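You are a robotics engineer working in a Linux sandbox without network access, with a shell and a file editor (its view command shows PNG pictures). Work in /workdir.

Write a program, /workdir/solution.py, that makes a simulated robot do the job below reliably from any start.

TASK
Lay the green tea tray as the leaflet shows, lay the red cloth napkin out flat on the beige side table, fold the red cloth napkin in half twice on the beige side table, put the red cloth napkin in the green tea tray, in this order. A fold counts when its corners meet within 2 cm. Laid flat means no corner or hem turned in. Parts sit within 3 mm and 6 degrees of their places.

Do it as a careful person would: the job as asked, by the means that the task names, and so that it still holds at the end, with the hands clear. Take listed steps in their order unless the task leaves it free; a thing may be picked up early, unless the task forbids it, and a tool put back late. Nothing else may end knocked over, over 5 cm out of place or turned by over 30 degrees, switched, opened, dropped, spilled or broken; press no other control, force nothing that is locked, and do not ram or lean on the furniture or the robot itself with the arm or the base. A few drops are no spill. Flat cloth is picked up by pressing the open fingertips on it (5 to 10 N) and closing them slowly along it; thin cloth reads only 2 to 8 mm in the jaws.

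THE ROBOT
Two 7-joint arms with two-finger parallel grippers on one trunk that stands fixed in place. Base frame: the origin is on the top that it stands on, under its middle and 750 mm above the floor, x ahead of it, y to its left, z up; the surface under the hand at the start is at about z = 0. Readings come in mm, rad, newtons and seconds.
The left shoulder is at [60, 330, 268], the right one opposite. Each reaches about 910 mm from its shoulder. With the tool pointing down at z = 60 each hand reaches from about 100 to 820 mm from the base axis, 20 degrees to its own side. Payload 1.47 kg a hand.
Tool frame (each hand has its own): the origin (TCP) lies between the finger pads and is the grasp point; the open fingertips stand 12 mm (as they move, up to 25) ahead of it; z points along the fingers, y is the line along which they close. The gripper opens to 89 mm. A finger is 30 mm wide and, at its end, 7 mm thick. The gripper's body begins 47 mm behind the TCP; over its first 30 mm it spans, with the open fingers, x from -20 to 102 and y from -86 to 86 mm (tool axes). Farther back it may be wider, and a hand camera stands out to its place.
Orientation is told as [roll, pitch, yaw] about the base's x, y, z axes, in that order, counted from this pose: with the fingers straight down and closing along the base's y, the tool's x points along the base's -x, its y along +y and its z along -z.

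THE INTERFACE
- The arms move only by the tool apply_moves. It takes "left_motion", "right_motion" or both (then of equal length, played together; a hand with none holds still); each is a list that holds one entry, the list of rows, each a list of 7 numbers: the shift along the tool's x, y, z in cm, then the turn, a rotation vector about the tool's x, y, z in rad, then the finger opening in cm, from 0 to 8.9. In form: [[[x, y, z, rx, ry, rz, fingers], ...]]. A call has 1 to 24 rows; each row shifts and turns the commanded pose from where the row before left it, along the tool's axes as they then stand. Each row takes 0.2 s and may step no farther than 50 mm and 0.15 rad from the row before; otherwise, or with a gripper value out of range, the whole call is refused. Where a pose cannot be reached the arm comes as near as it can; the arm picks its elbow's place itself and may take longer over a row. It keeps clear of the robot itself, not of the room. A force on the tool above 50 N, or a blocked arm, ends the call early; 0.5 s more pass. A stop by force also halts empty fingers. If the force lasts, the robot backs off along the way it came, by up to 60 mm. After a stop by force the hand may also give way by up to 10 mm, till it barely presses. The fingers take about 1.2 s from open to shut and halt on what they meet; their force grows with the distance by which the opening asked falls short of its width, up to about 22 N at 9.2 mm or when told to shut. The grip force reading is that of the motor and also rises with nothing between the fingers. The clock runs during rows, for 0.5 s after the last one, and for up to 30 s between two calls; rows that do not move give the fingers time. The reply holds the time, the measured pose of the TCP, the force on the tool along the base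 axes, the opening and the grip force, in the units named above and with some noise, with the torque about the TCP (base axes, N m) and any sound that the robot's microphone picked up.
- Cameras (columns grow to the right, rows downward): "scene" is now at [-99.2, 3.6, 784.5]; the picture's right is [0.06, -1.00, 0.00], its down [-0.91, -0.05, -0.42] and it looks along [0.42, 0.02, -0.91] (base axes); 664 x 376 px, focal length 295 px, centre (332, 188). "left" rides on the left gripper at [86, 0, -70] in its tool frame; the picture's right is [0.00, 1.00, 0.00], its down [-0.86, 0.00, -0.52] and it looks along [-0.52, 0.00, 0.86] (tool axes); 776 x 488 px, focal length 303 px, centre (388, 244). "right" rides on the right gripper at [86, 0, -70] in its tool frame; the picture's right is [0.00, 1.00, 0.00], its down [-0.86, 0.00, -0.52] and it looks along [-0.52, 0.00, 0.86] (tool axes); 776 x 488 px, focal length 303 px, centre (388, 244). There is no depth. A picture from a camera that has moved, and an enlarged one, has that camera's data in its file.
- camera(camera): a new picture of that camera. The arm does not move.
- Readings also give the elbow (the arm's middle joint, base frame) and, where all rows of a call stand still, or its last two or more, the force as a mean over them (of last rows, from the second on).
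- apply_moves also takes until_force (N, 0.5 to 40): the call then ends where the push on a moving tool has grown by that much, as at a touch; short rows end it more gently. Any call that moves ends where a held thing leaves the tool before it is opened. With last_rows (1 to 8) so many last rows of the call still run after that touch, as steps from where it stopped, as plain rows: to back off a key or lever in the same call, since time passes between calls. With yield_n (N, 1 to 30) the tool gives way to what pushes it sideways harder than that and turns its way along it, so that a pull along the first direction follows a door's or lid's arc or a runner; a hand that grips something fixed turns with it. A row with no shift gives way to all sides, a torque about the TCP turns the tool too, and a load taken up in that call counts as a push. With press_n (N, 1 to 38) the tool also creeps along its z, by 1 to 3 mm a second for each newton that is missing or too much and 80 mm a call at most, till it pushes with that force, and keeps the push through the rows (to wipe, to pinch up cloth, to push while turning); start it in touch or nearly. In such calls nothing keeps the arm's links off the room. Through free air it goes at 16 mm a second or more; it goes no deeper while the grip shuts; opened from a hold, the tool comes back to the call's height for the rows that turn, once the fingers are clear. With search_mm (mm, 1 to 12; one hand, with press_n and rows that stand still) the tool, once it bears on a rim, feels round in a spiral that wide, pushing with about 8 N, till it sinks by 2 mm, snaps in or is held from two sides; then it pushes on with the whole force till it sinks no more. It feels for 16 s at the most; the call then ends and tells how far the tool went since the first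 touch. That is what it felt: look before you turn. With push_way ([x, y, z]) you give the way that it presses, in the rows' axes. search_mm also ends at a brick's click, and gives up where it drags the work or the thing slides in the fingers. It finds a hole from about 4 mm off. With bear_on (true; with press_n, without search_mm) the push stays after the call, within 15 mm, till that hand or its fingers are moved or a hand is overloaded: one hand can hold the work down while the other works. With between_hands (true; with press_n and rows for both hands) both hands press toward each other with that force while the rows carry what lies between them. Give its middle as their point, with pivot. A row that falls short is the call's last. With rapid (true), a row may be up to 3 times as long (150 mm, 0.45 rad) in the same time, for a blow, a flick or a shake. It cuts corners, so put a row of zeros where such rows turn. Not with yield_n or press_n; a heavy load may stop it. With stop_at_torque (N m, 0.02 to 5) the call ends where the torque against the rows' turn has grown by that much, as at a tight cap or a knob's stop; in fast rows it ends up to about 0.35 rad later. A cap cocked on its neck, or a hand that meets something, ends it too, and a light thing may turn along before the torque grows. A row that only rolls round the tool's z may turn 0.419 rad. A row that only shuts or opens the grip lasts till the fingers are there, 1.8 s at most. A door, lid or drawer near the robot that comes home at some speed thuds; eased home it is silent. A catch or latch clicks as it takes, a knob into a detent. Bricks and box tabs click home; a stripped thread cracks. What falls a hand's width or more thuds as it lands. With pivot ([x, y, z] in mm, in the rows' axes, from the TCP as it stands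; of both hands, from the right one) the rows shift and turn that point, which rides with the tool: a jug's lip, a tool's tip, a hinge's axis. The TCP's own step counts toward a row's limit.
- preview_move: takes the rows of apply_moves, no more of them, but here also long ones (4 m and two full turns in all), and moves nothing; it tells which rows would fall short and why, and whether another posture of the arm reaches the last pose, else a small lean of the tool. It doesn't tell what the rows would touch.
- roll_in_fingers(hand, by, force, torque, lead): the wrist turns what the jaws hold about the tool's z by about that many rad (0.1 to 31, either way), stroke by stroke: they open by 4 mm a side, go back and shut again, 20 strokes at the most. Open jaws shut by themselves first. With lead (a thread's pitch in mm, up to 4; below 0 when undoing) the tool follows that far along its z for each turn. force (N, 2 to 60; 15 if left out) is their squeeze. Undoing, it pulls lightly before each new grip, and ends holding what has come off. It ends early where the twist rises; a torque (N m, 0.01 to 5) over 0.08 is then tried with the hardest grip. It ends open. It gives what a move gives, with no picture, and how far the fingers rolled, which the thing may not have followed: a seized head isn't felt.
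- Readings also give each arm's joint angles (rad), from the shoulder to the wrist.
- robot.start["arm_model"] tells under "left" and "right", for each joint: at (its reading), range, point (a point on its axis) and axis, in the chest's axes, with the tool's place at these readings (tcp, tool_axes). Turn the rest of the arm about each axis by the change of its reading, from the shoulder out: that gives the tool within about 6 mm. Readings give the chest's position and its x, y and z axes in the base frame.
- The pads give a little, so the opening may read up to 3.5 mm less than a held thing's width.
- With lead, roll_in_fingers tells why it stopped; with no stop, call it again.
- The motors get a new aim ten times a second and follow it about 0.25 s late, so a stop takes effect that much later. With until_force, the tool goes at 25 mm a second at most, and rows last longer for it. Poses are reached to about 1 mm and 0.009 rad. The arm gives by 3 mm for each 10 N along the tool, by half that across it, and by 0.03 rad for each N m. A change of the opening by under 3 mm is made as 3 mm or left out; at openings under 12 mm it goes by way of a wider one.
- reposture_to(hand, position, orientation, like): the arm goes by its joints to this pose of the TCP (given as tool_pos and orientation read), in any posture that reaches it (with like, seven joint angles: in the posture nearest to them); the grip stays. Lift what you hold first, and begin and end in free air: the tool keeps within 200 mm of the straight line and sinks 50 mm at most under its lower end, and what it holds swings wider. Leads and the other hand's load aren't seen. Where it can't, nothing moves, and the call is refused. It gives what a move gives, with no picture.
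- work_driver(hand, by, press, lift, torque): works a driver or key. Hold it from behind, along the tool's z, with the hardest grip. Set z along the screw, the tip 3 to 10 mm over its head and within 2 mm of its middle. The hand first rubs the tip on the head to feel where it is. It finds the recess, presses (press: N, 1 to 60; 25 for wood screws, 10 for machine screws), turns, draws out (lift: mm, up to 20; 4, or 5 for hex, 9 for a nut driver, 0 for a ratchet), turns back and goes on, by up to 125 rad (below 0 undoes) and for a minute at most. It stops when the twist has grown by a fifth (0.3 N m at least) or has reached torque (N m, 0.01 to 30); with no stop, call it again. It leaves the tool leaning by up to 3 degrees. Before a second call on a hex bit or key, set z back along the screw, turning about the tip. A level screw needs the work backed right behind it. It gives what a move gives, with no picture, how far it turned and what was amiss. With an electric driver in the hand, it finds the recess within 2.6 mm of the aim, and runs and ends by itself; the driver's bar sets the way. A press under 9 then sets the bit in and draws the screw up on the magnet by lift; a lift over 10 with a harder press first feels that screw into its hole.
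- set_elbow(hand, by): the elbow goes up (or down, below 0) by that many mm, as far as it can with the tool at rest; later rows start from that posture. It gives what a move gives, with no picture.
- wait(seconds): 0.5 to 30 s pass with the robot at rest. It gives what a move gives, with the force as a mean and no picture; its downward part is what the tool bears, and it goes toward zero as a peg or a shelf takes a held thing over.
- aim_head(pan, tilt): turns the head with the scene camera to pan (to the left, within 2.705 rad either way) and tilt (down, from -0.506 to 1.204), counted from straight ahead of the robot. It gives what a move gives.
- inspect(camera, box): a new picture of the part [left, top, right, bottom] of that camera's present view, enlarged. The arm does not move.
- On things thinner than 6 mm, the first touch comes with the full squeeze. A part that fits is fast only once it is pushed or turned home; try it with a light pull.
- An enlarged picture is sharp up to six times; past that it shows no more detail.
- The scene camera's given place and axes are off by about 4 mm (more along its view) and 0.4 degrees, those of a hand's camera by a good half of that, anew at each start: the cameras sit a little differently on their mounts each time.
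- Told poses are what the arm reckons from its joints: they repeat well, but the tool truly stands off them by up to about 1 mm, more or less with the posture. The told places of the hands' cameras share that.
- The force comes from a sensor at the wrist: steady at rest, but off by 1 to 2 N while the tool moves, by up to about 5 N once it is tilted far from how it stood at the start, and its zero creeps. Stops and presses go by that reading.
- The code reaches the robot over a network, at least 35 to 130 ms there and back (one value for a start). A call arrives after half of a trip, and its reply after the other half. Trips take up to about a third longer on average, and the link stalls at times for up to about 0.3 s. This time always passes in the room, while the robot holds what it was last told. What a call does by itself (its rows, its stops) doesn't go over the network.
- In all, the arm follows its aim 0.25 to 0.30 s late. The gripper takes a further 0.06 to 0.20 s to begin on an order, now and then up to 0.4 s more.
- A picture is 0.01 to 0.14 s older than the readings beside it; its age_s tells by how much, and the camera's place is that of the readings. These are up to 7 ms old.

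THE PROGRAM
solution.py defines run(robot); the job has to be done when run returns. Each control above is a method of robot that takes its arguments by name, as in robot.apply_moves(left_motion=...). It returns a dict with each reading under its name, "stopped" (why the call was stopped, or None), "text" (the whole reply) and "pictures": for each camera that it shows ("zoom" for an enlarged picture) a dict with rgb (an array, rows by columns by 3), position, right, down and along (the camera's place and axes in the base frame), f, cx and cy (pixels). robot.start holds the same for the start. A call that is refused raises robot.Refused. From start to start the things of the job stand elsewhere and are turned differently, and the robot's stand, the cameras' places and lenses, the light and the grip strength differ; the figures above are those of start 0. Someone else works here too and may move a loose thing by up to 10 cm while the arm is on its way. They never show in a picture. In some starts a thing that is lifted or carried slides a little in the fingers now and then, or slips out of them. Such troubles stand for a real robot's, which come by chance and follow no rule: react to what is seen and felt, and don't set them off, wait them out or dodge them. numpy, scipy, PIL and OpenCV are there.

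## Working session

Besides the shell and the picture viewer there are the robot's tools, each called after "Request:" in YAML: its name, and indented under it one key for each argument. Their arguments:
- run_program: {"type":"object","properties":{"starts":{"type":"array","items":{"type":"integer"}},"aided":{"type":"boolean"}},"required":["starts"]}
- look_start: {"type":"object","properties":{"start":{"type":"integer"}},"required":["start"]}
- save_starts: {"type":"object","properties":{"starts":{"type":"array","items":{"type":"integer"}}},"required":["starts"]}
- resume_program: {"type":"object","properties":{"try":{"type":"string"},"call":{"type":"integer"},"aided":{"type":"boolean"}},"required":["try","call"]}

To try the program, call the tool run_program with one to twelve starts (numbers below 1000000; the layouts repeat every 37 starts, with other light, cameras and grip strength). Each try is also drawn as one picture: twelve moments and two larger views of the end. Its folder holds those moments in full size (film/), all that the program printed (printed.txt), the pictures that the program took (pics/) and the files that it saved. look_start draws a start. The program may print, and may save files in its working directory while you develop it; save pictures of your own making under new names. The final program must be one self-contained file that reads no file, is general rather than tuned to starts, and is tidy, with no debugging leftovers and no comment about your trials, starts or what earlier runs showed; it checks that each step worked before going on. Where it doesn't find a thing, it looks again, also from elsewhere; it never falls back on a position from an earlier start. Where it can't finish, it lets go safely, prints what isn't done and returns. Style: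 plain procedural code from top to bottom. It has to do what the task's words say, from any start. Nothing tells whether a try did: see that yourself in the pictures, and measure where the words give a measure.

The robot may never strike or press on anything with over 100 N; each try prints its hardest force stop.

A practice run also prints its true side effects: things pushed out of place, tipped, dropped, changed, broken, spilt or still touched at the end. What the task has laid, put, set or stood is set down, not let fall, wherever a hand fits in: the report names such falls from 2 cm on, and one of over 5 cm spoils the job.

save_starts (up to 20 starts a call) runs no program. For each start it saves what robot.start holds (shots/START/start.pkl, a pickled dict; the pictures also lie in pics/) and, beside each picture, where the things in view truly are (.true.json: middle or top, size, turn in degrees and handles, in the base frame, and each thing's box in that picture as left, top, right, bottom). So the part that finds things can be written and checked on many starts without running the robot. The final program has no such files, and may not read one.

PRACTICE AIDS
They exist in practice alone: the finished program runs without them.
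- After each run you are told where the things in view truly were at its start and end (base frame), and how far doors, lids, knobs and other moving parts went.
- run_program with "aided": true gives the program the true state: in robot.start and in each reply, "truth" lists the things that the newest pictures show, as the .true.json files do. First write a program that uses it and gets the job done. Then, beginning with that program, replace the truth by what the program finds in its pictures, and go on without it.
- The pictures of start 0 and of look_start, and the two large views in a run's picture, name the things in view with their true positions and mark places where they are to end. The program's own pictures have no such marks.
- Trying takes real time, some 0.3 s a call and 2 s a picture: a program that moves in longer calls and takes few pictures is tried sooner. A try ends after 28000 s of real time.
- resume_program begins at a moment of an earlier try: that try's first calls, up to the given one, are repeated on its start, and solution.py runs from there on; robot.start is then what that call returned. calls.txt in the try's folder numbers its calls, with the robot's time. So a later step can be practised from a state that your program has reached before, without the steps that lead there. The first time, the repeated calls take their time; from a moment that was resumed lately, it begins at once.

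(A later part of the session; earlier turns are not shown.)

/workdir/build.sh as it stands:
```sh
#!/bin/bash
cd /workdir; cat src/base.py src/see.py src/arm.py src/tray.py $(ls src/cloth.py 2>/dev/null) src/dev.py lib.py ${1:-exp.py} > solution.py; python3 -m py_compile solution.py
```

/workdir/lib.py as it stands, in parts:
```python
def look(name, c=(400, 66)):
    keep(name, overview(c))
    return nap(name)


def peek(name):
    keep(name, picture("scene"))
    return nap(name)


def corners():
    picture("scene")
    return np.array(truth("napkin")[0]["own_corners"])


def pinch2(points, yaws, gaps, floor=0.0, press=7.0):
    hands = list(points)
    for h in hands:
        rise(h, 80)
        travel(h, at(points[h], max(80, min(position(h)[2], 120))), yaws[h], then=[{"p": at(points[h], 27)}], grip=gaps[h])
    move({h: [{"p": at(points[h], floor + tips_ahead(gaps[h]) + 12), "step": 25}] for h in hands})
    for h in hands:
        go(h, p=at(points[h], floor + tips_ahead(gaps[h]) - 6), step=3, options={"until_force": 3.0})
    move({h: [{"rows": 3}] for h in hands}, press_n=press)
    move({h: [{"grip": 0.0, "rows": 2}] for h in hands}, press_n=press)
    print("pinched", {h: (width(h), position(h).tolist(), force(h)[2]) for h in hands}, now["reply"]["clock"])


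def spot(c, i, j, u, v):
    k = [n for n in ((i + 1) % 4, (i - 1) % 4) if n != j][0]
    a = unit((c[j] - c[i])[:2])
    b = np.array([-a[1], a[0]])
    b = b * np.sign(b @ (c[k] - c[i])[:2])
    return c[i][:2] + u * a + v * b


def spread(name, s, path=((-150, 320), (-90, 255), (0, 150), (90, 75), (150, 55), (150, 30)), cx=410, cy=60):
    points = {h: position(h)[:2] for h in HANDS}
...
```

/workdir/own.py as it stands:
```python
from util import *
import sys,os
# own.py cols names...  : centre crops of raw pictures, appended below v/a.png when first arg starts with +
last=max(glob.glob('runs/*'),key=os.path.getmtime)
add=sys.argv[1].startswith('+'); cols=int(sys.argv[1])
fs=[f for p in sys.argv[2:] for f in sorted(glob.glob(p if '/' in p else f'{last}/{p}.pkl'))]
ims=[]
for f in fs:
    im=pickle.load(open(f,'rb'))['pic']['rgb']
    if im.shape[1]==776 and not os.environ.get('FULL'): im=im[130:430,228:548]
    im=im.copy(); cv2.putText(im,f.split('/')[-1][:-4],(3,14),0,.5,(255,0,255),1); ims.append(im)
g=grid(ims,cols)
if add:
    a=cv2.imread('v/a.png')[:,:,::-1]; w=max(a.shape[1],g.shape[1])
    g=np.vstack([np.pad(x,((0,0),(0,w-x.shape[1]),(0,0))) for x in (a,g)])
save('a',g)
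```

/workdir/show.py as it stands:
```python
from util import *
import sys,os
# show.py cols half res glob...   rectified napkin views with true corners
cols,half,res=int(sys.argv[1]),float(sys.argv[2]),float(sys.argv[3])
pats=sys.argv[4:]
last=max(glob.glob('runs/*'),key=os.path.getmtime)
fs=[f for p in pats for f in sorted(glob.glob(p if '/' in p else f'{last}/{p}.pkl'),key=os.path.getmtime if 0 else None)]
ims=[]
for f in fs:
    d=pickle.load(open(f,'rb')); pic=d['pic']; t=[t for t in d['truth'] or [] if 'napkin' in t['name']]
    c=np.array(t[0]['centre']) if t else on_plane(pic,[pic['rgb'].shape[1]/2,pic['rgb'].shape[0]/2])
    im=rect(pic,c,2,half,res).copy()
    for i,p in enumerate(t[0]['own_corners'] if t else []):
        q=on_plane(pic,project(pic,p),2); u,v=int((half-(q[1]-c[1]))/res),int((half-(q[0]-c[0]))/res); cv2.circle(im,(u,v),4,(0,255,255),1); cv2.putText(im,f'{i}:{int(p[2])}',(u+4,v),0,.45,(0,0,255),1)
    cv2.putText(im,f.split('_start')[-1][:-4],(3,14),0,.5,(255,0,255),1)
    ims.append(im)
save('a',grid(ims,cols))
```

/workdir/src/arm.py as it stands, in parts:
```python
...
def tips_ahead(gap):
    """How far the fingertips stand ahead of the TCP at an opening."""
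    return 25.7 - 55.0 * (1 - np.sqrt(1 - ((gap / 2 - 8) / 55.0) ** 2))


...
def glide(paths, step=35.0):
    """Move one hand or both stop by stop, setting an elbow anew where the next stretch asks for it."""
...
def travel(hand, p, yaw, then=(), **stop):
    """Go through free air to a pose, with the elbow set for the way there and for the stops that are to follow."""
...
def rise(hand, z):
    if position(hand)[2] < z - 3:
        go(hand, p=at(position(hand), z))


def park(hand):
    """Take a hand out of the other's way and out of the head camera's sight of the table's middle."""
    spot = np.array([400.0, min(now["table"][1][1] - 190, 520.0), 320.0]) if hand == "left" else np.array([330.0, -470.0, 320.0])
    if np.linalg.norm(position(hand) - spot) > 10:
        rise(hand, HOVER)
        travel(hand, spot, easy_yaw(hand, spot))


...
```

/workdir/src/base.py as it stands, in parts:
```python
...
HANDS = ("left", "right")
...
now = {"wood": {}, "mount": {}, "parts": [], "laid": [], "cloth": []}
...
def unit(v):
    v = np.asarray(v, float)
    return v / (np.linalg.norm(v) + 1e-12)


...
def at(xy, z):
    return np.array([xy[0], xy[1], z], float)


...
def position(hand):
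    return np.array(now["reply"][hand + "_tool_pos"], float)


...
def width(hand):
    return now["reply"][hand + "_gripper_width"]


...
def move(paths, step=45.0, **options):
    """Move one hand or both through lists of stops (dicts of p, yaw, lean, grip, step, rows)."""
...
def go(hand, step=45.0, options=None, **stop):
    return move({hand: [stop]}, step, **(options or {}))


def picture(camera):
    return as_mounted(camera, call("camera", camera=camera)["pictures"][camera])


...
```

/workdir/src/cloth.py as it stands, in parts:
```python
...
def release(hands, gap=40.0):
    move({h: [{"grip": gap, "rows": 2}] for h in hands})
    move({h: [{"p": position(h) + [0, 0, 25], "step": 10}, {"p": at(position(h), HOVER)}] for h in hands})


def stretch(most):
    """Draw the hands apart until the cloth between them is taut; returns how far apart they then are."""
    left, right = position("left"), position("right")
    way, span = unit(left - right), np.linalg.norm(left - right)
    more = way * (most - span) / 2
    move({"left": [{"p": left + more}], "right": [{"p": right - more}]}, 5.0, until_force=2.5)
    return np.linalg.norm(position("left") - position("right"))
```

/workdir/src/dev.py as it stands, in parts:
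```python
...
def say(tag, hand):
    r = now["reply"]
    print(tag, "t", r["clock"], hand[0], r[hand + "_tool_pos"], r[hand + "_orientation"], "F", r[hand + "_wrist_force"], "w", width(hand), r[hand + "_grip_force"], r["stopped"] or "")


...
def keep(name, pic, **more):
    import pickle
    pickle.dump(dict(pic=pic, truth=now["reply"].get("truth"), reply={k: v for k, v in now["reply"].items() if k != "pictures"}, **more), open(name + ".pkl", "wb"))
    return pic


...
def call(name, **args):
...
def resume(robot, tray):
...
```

Request:
resume_program:
  try: "runs/018_start2"
  call: 354
  aided: true

```text
start 2: the program ran to its end; ended at 627 s after 29 calls; force stops 0; side effects: none; picture: runs/020_start2/film.png
truly, at the start (base frame, mm): wooden cup holder middle [394.0, 416.0, 8.0], turned -95.0 degrees; white tea beaker middle [663.0, 183.0, 38.0], turned -81.0 degrees; wooden cup holder middle [434.0, 253.0, 8.0], turned -144.0 degrees; white tea beaker middle [650.0, 344.0, 38.0], turned 70.0 degrees; brass sugar pot middle [401.0, 145.0, 24.0], turned -94.0 degrees; sugar pot lid middle [567.0, 171.0, 15.0], turned -111.0 degrees; red cloth napkin middle [244.0, 211.0, 25.0], its own corners [[282.0, 228.0, 1.0], [317.0, 132.0, 1.0], [291.0, 229.0, 40.0], [139.0, 255.0, 2.0]], 19% lying open; beige side table top [347.0, -104.0, 0.0], turned -90.0 degrees; tea tray top [372.0, -434.0, 4.0], turned -90.0 degrees; green tea tray middle [372.0, -434.0, 10.0], turned -90.0 degrees
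truly, at the end (base frame, mm): wooden cup holder middle [479.0, -356.0, 12.0], turned -35.0 degrees; white tea beaker middle [481.0, -513.0, 47.0], turned 13.0 degrees; wooden cup holder middle [480.0, -513.0, 12.0], turned -64.0 degrees; white tea beaker middle [480.0, -355.0, 47.0], turned 142.0 degrees; brass sugar pot middle [480.0, -434.0, 28.0], turned 172.0 degrees; sugar pot lid middle [480.0, -434.0, 60.0], turned 156.0 degrees; red cloth napkin middle [359.0, -136.0, 11.0], its own corners [[569.0, -150.0, 5.0], [295.0, -183.0, 13.0], [269.0, 21.0, 1.0], [365.0, -208.0, 1.0]], 41% lying open; beige side table top [347.0, -104.0, 0.0], turned -90.0 degrees; tea tray top [373.0, -434.0, 4.0], turned -90.0 degrees; green tea tray middle [373.0, -434.0, 10.0], turned -90.0 degrees; tea tray leaflet middle [649.0, -489.0, 133.0], turned -91.0 degrees
pinched {'left': (0.0, [516.1, 188.8, 25.3], np.float64(6.1)), 'right': (1.5, [530.0, -77.4, 25.7], np.float64(6.0))} 597.6
taut 398.90527697687827 [250.8 259.8 363.8] [ 249.3 -139.1  365.2] 0.0 1.5
d1_taut nap [[267, -158, 349], [227, -176, 42], [289, 32, 1], [279, -166, 54]] top 349.0 open 0.2 {}
[550.  255.8  30.9] [ 550.1 -135.    30.4]
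d1_laid nap [[567, -154, 14], [297, -183, 15], [269, 21, 1], [365, -209, 2]] top 40.0 open 0.41 {}
d1 nap [[569, -150, 5], [295, -183, 13], [269, 21, 1], [365, -208, 1]] top 40.0 open 0.41 {}
626.4
```

```bash
cd /workdir && python3 show.py 2 220 0.7 'd?' && python3 own.py +4 'd?_own*'; tail -2 $(ls -dt runs/* | head -1)/calls.txt; cat $(ls -dt runs/* | head -1)/log.txt
```

```text
382 626.4 s apply_moves
383 626.5 s cameracat: runs/020_start2/log.txt: No such file or directory
```

View /workdir/v/a.png

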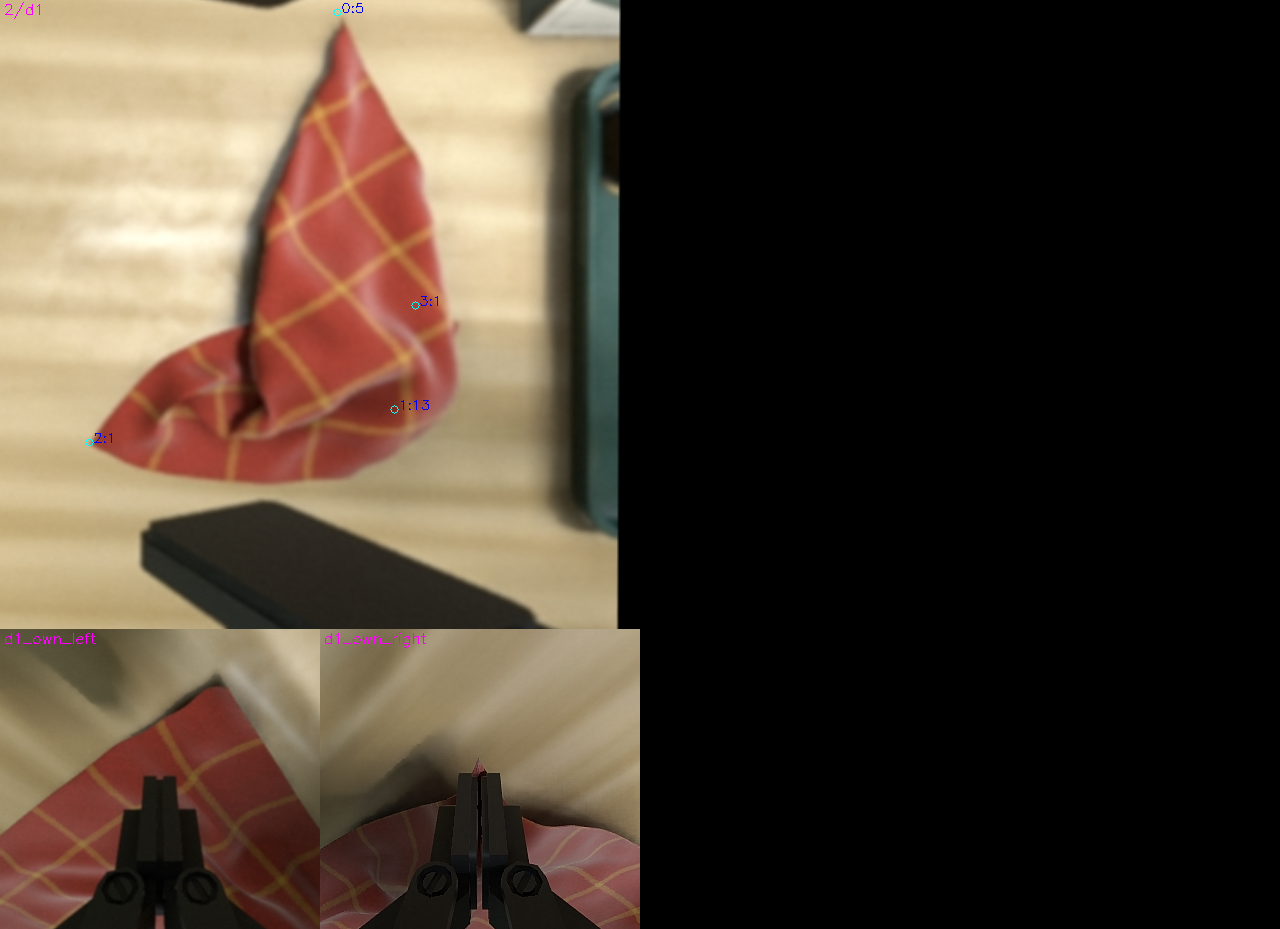

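```bash
cd /workdir && cat > exp.py <<'EOF'

def watch(tag, h, xy, yaw, gap, press=7.0):
    rise(h, 80)
    travel(h, at(xy, 80), yaw, then=[{"p": at(xy, 27)}], grip=gap)
    go(h, p=at(xy, tips_ahead(gap) + 12), step=25)
    go(h, p=at(xy, tips_ahead(gap) - 6), step=3, options={"until_force": 3.0})
    go(h, rows=3, options={"press_n": press})
    for k, g in enumerate((gap, gap * .75, gap * .5, gap * .3, 0)):
        if k:
            go(h, grip=g, rows=1, options={"press_n": press})
        say(tag, h)
        keep(f"{tag}{k}", call("inspect", camera=h, box=[308, 200, 468, 330])["pictures"]["zoom"])
    go(h, p=at(xy, 50), step=10)
    say(tag, h)
    keep(f"{tag}5", call("inspect", camera=h, box=[308, 200, 468, 330])["pictures"]["zoom"])
    go(h, p=at(xy, 30), step=10)
    release([h], gap)


def run(robot):
    resume(robot, (372, -434))
    call("aim_head", pan=0.1, tilt=1.0)
    c = corners()
    watch("e", "left", spot(c, 1, 0, 21, 21), np.radians(-135), 36.0)
    watch("f", "right", spot(c, 0, 1, 20, 20), np.radians(135), 36.0)
    park("right")
    c = corners()
    watch("g", "left", spot(c, 1, 0, 27, 27), np.radians(-135), 50.0, 9.0)
    print(now["reply"]["clock"])
EOF
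./build.sh
```

```text
(no output)
```

Request:
resume_program:
  try: "runs/018_start2"
  call: 354
  aided: true

```text
start 2: the program ran to its end; ended at 643 s after 58 calls; force stops 0; side effects: none; picture: runs/021_start2/film.png
truly, at the start (base frame, mm): wooden cup holder middle [394.0, 416.0, 8.0], turned -95.0 degrees; white tea beaker middle [663.0, 183.0, 38.0], turned -81.0 degrees; wooden cup holder middle [434.0, 253.0, 8.0], turned -144.0 degrees; white tea beaker middle [650.0, 344.0, 38.0], turned 70.0 degrees; brass sugar pot middle [401.0, 145.0, 24.0], turned -94.0 degrees; sugar pot lid middle [567.0, 171.0, 15.0], turned -111.0 degrees; red cloth napkin middle [244.0, 211.0, 25.0], its own corners [[282.0, 228.0, 1.0], [317.0, 132.0, 1.0], [291.0, 229.0, 40.0], [139.0, 255.0, 2.0]], 19% lying open; beige side table top [347.0, -104.0, 0.0], turned -90.0 degrees; tea tray top [372.0, -434.0, 4.0], turned -90.0 degrees; green tea tray middle [372.0, -434.0, 10.0], turned -90.0 degrees
truly, at the end (base frame, mm): wooden cup holder middle [479.0, -356.0, 12.0], turned -35.0 degrees; white tea beaker middle [481.0, -513.0, 47.0], turned 13.0 degrees; wooden cup holder middle [480.0, -513.0, 12.0], turned -64.0 degrees; white tea beaker middle [480.0, -355.0, 47.0], turned 142.0 degrees; brass sugar pot middle [480.0, -434.0, 28.0], turned 172.0 degrees; sugar pot lid middle [480.0, -434.0, 60.0], turned 156.0 degrees; red cloth napkin middle [411.0, 71.0, 3.0], its own corners [[571.0, -79.0, 1.0], [546.0, 225.0, 12.0], [266.0, 230.0, 5.0], [294.0, -72.0, 1.0]], 92% lying open; beige side table top [347.0, -104.0, 0.0], turned -90.0 degrees; tea tray top [373.0, -434.0, 4.0], turned -90.0 degrees; green tea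 tray middle [373.0, -434.0, 10.0], turned -90.0 degrees; tea tray leaflet middle [649.0, -489.0, 133.0], turned -91.0 degrees
e t 582.3 l [515.0, 188.2, 25.7] [0.0, 0.0, -2.356] F [-1.6, 0.1, 7.4] w 36.5 1.0 
e t 583.4 l [515.9, 188.4, 26.2] [0.002, 0.0, -2.356] F [-0.5, 0.4, 8.7] w 27.4 0.9 
e t 584.7 l [516.0, 188.6, 26.4] [0.0, -0.003, -2.356] F [-0.2, 0.3, 6.7] w 17.5 1.3 
e t 586.0 l [515.7, 188.9, 26.3] [0.002, 0.002, -2.356] F [-0.2, 1.4, 6.8] w 11.0 1.0 
e t 591.7 l [515.6, 188.4, 25.8] [0.0, -0.003, -2.356] F [-1.1, 0.5, 8.3] w 1.9 3.5 
e t 593.0 l [511.7, 189.5, 45.2] [0.0, -0.002, -2.356] F [0.1, 0.2, -0.3] w 1.5 3.7 
f t 607.9 r [527.8, -76.1, 25.5] [-0.007, -0.002, 2.36] F [-0.2, 0.1, 7.0] w 36.1 0.0 
f t 609.1 r [527.8, -76.2, 26.1] [-0.005, 0.0, 2.36] F [0.0, -0.4, 7.6] w 26.2 0.5 
f t 610.2 r [528.2, -75.9, 26.3] [-0.004, -0.003, 2.36] F [0.4, -0.5, 6.5] w 16.7 0.2 
f t 611.5 r [528.0, -76.1, 26.2] [-0.003, 0.005, 2.36] F [0.3, 0.1, 6.5] w 10.6 0.7 
f t 613.2 r [528.0, -76.0, 25.7] [-0.009, 0.0, 2.362] F [0.1, 0.2, 7.8] w 1.9 22.9 
f t 614.5 r [524.7, -78.0, 46.0] [0.005, 0.0, 2.361] F [0.0, -0.1, -0.1] w 1.9 23.1 
g t 629.6 l [529.6, 186.3, 23.8] [0.0, -0.002, -2.356] F [-2.4, 0.3, 10.6] w 50.9 2.4 
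g t 631.1 l [530.3, 186.6, 25.4] [0.002, 0.005, -2.358] F [-1.3, 0.8, 10.8] w 38.4 2.4 
g t 632.6 l [530.7, 186.7, 26.3] [0.002, 0.005, -2.358] F [-1.5, 2.0, 10.6] w 24.3 1.4 
g t 633.9 l [531.0, 186.8, 26.4] [0.002, 0.002, -2.36] F [0.1, 1.0, 9.3] w 15.2 1.4 
g t 636.4 l [530.3, 186.6, 25.8] [0.005, 0.002, -2.36] F [-1.8, 1.8, 10.6] w 1.9 22.9 
g t 637.6 l [525.9, 187.8, 44.4] [0.005, 0.002, -2.36] F [0.2, 0.3, -0.8] w 1.9 23.0 
642.7
```

```bash
cd /workdir && FULL=1 python3 own.py 6 'e?' 'f?' 'g?' && python3 -c "
import cv2
a=cv2.imread('v/a.png'); print(a.shape); cv2.imwrite('v/a.png',cv2.resize(a,None,fx=1900/a.shape[1],fy=1900/a.shape[1],interpolation=cv2.INTER_AREA))"
```

```text
(1464, 4656, 3)
```

View /workdir/v/a.png

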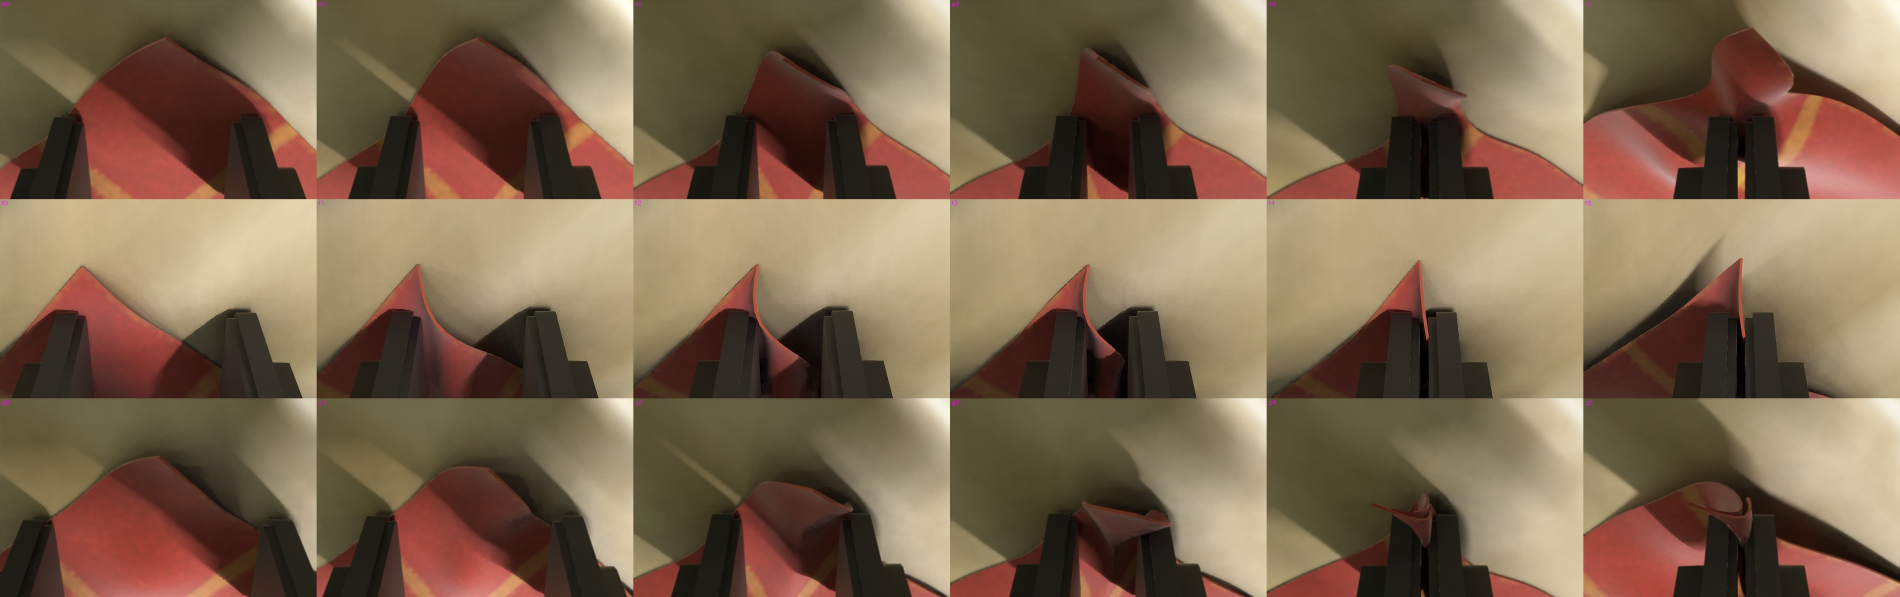

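```bash
cd /workdir && cat runs/021_start2/log.txt; python3 - <<'EOF'
s=open('lib.py').read()
a=s.index('def pinch2'); b=s.index('def spot')
s=s[:a]+'''def pinch2(points, yaws, gaps, floor=0.0, press=7.0):
    hands = list(points)
    for h in hands:
        rise(h, 80)
        travel(h, at(points[h], max(80, min(position(h)[2], 120))), yaws[h], then=[{"p": at(points[h], 27)}], grip=gaps[h])
    for k in range(3):
        move({h: [{"p": at(points[h], floor + tips_ahead(gaps[h]) + 12), "step": 25}] for h in hands})
        for h in hands:
            go(h, p=at(points[h], floor + tips_ahead(gaps[h]) - 6), step=3, options={"until_force": 3.0})
        move({h: [{"rows": 3}] for h in hands}, press_n=press)
        move({h: [{"grip": 12.0, "rows": 8}] for h in hands}, press_n=press)
        move({h: [{"grip": 0.0, "rows": 1}] for h in hands}, press_n=press)
        move({h: [{"p": at(points[h], floor + 42), "step": 8}] for h in hands})
        print("pinched", {h: (width(h), now["reply"][h + "_grip_force"], position(h).tolist()) for h in hands}, now["reply"]["clock"])
        hands = [h for h in hands if width(h) < 1]
        if not hands:
            return True
        gaps = {h: gaps[h] + 6 for h in hands}
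        move({h: [{"grip": gaps[h]}] for h in hands})


'''+s[b:]
open('lib.py','w').write(s)
EOF
cat > exp.py <<'EOF'

def run(robot):
    resume(robot, (372, -434))
    call("aim_head", pan=0.1, tilt=1.0)
    c = corners()
    pinch2({"left": spot(c, 1, 0, 21, 21), "right": spot(c, 0, 1, 19, 19)}, {"left": np.radians(-135), "right": np.radians(135)}, {"left": 40.0, "right": 38.0})
    spread("d1", 1, cx=400)
    release(HANDS, 36.0)
    c = look("d1")
    print(now["reply"]["clock"])
EOF
./build.sh
```

```text
cat: runs/021_start2/log.txt: No such file or directory
```

Request:
resume_program:
  try: "runs/018_start2"
  call: 354
  aided: true

```text
start 2: the program ran to its end; ended at 645 s after 39 calls; force stops 0; side effects: none; picture: runs/022_start2/film.png
truly, at the start (base frame, mm): wooden cup holder middle [394.0, 416.0, 8.0], turned -95.0 degrees; white tea beaker middle [663.0, 183.0, 38.0], turned -81.0 degrees; wooden cup holder middle [434.0, 253.0, 8.0], turned -144.0 degrees; white tea beaker middle [650.0, 344.0, 38.0], turned 70.0 degrees; brass sugar pot middle [401.0, 145.0, 24.0], turned -94.0 degrees; sugar pot lid middle [567.0, 171.0, 15.0], turned -111.0 degrees; red cloth napkin middle [244.0, 211.0, 25.0], its own corners [[282.0, 228.0, 1.0], [317.0, 132.0, 1.0], [291.0, 229.0, 40.0], [139.0, 255.0, 2.0]], 19% lying open; beige side table top [347.0, -104.0, 0.0], turned -90.0 degrees; tea tray top [372.0, -434.0, 4.0], turned -90.0 degrees; green tea tray middle [372.0, -434.0, 10.0], turned -90.0 degrees
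truly, at the end (base frame, mm): wooden cup holder middle [479.0, -356.0, 12.0], turned -35.0 degrees; white tea beaker middle [481.0, -513.0, 47.0], turned 13.0 degrees; wooden cup holder middle [480.0, -513.0, 12.0], turned -64.0 degrees; white tea beaker middle [480.0, -355.0, 47.0], turned 142.0 degrees; brass sugar pot middle [480.0, -434.0, 28.0], turned 172.0 degrees; sugar pot lid middle [480.0, -434.0, 60.0], turned 156.0 degrees; red cloth napkin middle [437.0, 77.0, 3.0], its own corners [[576.0, -88.0, 1.0], [572.0, 214.0, 1.0], [308.0, 249.0, 4.0], [274.0, -63.0, 1.0]], 87% lying open; beige side table top [347.0, -104.0, 0.0], turned -90.0 degrees; tea tray top [373.0, -434.0, 4.0], turned -90.0 degrees; green tea tray middle [373.0, -434.0, 10.0], turned -90.0 degrees; tea tray leaflet middle [649.0, -489.0, 133.0], turned -91.0 degrees
pinched {'left': (0.8, 0.0, [512.9, 189.7, 37.7]), 'right': (1.9, 3.2, [527.3, -78.2, 37.9])} 602.5
pinched {'left': (2.7, 3.2, [512.0, 189.7, 37.4])} 617.5
taut 272.80502194791063 [251.4 196.8 365.3] [249.9 -76.  366. ] 1.9 2.3
d1_taut nap [[266, -93, 338], [281, 207, 327], [264, 216, 91], [234, -71, 86]] top 352.0 open 0.15 {}
[550.7 192.5  34.4] [549.3 -72.1  30.7]
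d1_laid nap [[565, -89, 2], [578, 204, 9], [308, 249, 4], [274, -63, 1]] top 24.0 open 0.85 {}
d1 nap [[576, -88, 1], [572, 214, 1], [308, 249, 4], [274, -63, 1]] top 26.0 open 0.87 {}
644.8
```

```bash
cd /workdir && python3 show.py 2 220 0.8 'd?' && python3 own.py +4 'd?_own*'; tail -2 $(ls -dt runs/* | head -1)/calls.txt; cat $(ls -dt runs/* | head -1)/log.txt
```

```text
392 644.8 s apply_moves
393 644.8 s cameracat: runs/022_start2/log.txt: No such file or directory
```

View /workdir/v/a.png

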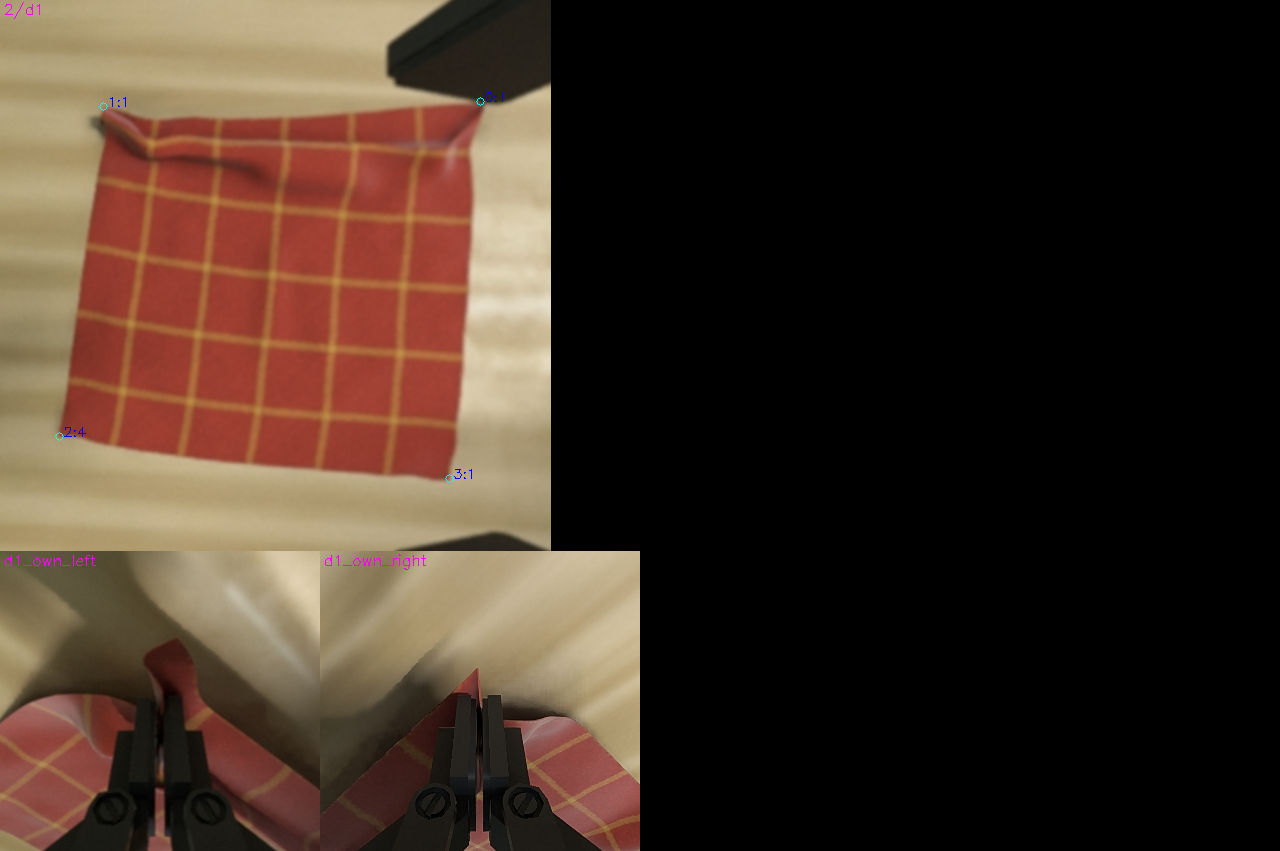

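```bash
cd /workdir && cat >> lib.py <<'EOF'

def arc(starts, ends, turns, leans, height=115.0, low=34.0, n=6):
    paths = {}
    for h in starts:
        stops = []
        for k in range(1, n + 1):
            t = k / n
            s = (1 - np.cos(np.pi * t)) / 2
            stops.append({"p": at(starts[h] + (ends[h] - starts[h]) * s, low + height * np.sin(np.pi * t)), "turn": turns[h] / n, "lean": np.array(leans[h]) * t})
        paths[h] = stops
    return glide(paths, 25)


def inward(c, i):
    return np.arctan2(*(unit(c[(i + 1) % 4] - c[i]) + unit(c[i - 1] - c[i]))[1::-1])

EOF
cat > exp.py <<'EOF'

def run(robot):
    resume(robot, (372, -434))
    call("aim_head", pan=0.1, tilt=1.0)
    c = corners()
    pts = {"left": spot(c, 2, 3, 19, 19), "right": spot(c, 3, 2, 19, 19)}
    pinch2(pts, {"left": inward(c, 2) + np.pi, "right": inward(c, 3) + np.pi}, {"left": 38.0, "right": 38.0})
    arc(pts, {"left": spot(c, 1, 0, 19, 19), "right": spot(c, 0, 1, 19, 19)}, {"left": 0.0, "right": np.pi / 2}, {"left": (0, 0), "right": (0, 0)}, low=42.0)
    peek("e_held")
    for h in HANDS:
        keep("e_own_" + h, picture(h))
    release(HANDS, 36.0)
    c = look("e")
    print(now["reply"]["clock"])
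EOF
./build.sh
```

```text
(no output)
```

Request:
resume_program:
  try: "runs/022_start2"
  call: 392
  aided: true

```text
start 2: the program ran to its end; ended at 715 s after 34 calls; force stops 0; side effects: none; picture: runs/023_start2/film.png
truly, at the start (base frame, mm): wooden cup holder middle [394.0, 416.0, 8.0], turned -95.0 degrees; white tea beaker middle [663.0, 183.0, 38.0], turned -81.0 degrees; wooden cup holder middle [434.0, 253.0, 8.0], turned -144.0 degrees; white tea beaker middle [650.0, 344.0, 38.0], turned 70.0 degrees; brass sugar pot middle [401.0, 145.0, 24.0], turned -94.0 degrees; sugar pot lid middle [567.0, 171.0, 15.0], turned -111.0 degrees; red cloth napkin middle [244.0, 211.0, 25.0], its own corners [[282.0, 228.0, 1.0], [317.0, 132.0, 1.0], [291.0, 229.0, 40.0], [139.0, 255.0, 2.0]], 19% lying open; beige side table top [347.0, -104.0, 0.0], turned -90.0 degrees; tea tray top [372.0, -434.0, 4.0], turned -90.0 degrees; green tea tray middle [372.0, -434.0, 10.0], turned -90.0 degrees
truly, at the end (base frame, mm): wooden cup holder middle [479.0, -356.0, 12.0], turned -35.0 degrees; white tea beaker middle [481.0, -513.0, 47.0], turned 13.0 degrees; wooden cup holder middle [480.0, -513.0, 12.0], turned -64.0 degrees; white tea beaker middle [480.0, -355.0, 47.0], turned 142.0 degrees; brass sugar pot middle [480.0, -434.0, 28.0], turned 172.0 degrees; sugar pot lid middle [480.0, -434.0, 60.0], turned 156.0 degrees; red cloth napkin middle [522.0, 68.0, 5.0], its own corners [[551.0, -94.0, 1.0], [580.0, 214.0, 1.0], [530.0, 211.0, 25.0], [557.0, -86.0, 1.0]], 43% lying open; beige side table top [347.0, -104.0, 0.0], turned -90.0 degrees; tea tray top [373.0, -434.0, 4.0], turned -90.0 degrees; green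 tea tray middle [373.0, -434.0, 10.0], turned -90.0 degrees; tea tray leaflet middle [649.0, -489.0, 133.0], turned -91.0 degrees
pinched {'left': (2.3, 6.9, [322.3, 229.0, 39.1]), 'right': (0.0, 18.7, [293.7, -47.6, 38.4])} 677.6
pinched {'right': (2.3, 4.0, [294.2, -48.7, 38.5])} 694.0
e_held nap [[550, -94, 1], [580, 213, 3], [536, 218, 24], [553, -85, 7]] top 32.0 open 0.4 {}
e nap [[551, -94, 1], [580, 214, 1], [530, 211, 25], [557, -86, 1]] top 31.0 open 0.43 {}
715.3
```

```bash
cd /workdir && python3 show.py 2 200 0.7 'e' && python3 own.py +4 'e_own*'; tail -2 $(ls -dt runs/* | head -1)/calls.txt; cat $(ls -dt runs/* | head -1)/log.txt
```

```text
425 715.3 s apply_moves
426 715.4 s camera
646 elbow left -16.64 17.17 [401.2  90.2 320. ] [ 0.22 -0.02  0.54  1.79 -0.25  1.62  2.35] [-0.35 -0.04  1.09  1.79 -0.23  1.61  2.33]
706 elbow right 17.72 21.97 [556.6 -69.4 139.4] [ 0.61  0.39 -0.14  1.79  0.07  0.96 -1.82] [ 0.24  0.4   0.27  1.79 -0.13  0.96 -1.69]
```

View /workdir/v/a.png

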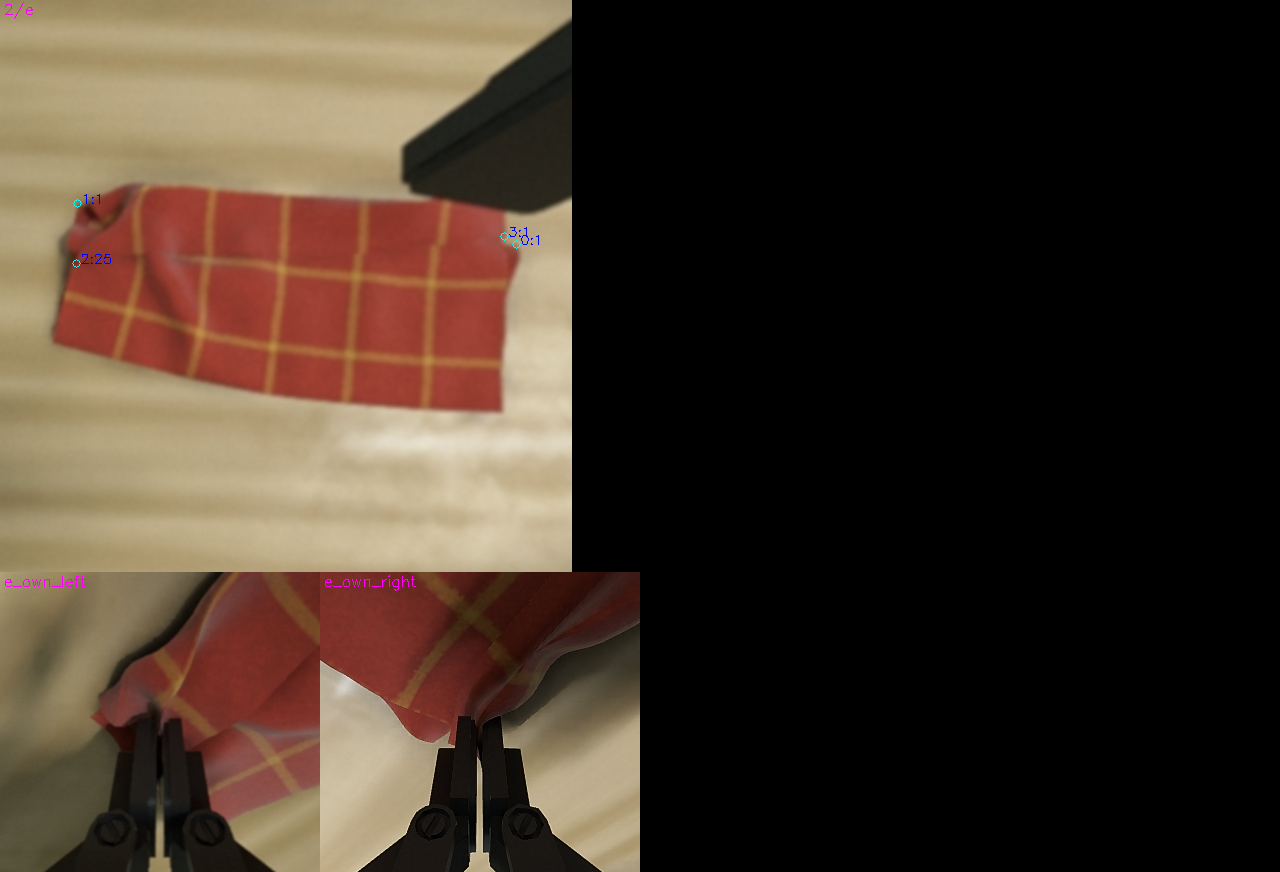

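```bash
cd /workdir
cat > exp.py <<'EOF'

def run(robot):
    resume(robot, (372, -434))
    call("aim_head", pan=0.1, tilt=1.0)
    a, b = np.array([462.0, 229.0]), np.array([428.0, -76.0])
    u = unit(a - b)
    yaw = np.arctan2(u[1], u[0])
    pts = {"left": a - 12 * u, "right": b + 12 * u}
    pinch2(pts, {"left": yaw - np.pi, "right": yaw}, {"left": 40.0, "right": 40.0})
    half = np.linalg.norm(pts["left"] - pts["right"]) / 2
    glide({h: [{"p": at(pts[h], 120)}, {"p": [400, 60 + k * half, 215], "turn": np.pi / 2 - yaw}] for h, k in zip(HANDS, (1, -1))}, 25)
    L = stretch(330)
    print("taut", 2 * half, L)
    peek("f_hang")
    for h in HANDS:
        keep("f_own_" + h, picture(h))
    half = L / 2 - 2
    glide({h: [{"p": [x, 60 + k * half, z]} for x, z in ((390, 190), (430, 150), (490, 70), (530, 36), (545, 31))] for h, k in zip(HANDS, (1, -1))}, 25)
    peek("f_laid")
    release(HANDS, 30.0)
    c = look("f")
    print(now["reply"]["clock"])
EOF
./build.sh
```

```text
(no output)
```

Request:
resume_program:
  try: "runs/022_start2"
  call: 392
  aided: true

```text
start 2: the program ran to its end; ended at 691 s after 27 calls; force stops 0; side effects: none; picture: runs/024_start2/film.png
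truly, at the start (base frame, mm): wooden cup holder middle [394.0, 416.0, 8.0], turned -95.0 degrees; white tea beaker middle [663.0, 183.0, 38.0], turned -81.0 degrees; wooden cup holder middle [434.0, 253.0, 8.0], turned -144.0 degrees; white tea beaker middle [650.0, 344.0, 38.0], turned 70.0 degrees; brass sugar pot middle [401.0, 145.0, 24.0], turned -94.0 degrees; sugar pot lid middle [567.0, 171.0, 15.0], turned -111.0 degrees; red cloth napkin middle [244.0, 211.0, 25.0], its own corners [[282.0, 228.0, 1.0], [317.0, 132.0, 1.0], [291.0, 229.0, 40.0], [139.0, 255.0, 2.0]], 19% lying open; beige side table top [347.0, -104.0, 0.0], turned -90.0 degrees; tea tray top [372.0, -434.0, 4.0], turned -90.0 degrees; green tea tray middle [372.0, -434.0, 10.0], turned -90.0 degrees
truly, at the end (base frame, mm): wooden cup holder middle [479.0, -356.0, 12.0], turned -35.0 degrees; white tea beaker middle [481.0, -513.0, 47.0], turned 13.0 degrees; wooden cup holder middle [480.0, -513.0, 12.0], turned -64.0 degrees; white tea beaker middle [480.0, -355.0, 47.0], turned 142.0 degrees; brass sugar pot middle [480.0, -434.0, 28.0], turned 172.0 degrees; sugar pot lid middle [480.0, -434.0, 60.0], turned 156.0 degrees; red cloth napkin middle [488.0, 57.0, 3.0], its own corners [[435.0, -108.0, 4.0], [416.0, 208.0, 1.0], [405.0, 212.0, 7.0], [423.0, -102.0, 1.0]], 49% lying open; beige side table top [347.0, -104.0, 0.0], turned -90.0 degrees; tea tray top [373.0, -434.0, 4.0], turned -90.0 degrees; green tea tray middle [373.0, -434.0, 10.0], turned -90.0 degrees; tea tray leaflet middle [649.0, -489.0, 133.0], turned -91.0 degrees
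pinched {'left': (1.9, 23.0, [458.5, 217.8, 37.6]), 'right': (2.3, 7.2, [428.0, -66.3, 38.2])} 672.2
taut 282.8892308309304 297.70178031043076
f_hang nap [[397, -102, 52], [412, 211, 56], [394, 214, 50], [397, -95, 50]] top 205.0 open 0.06 {}
f_laid nap [[435, -108, 4], [419, 209, 1], [405, 212, 7], [423, -103, 1]] top 23.0 open 0.46 {}
f nap [[435, -108, 4], [416, 208, 1], [405, 212, 7], [423, -102, 1]] top 30.0 open 0.49 {}
690.8
```

```bash
cd /workdir && python3 show.py 2 200 0.7 'f' && python3 own.py +4 'f_own*' f_hang; tail -2 $(ls -dt runs/* | head -1)/calls.txt; cat $(ls -dt runs/* | head -1)/log.txt
```

```text
418 690.8 s apply_moves
419 690.9 s cameracat: runs/024_start2/log.txt: No such file or directory
```

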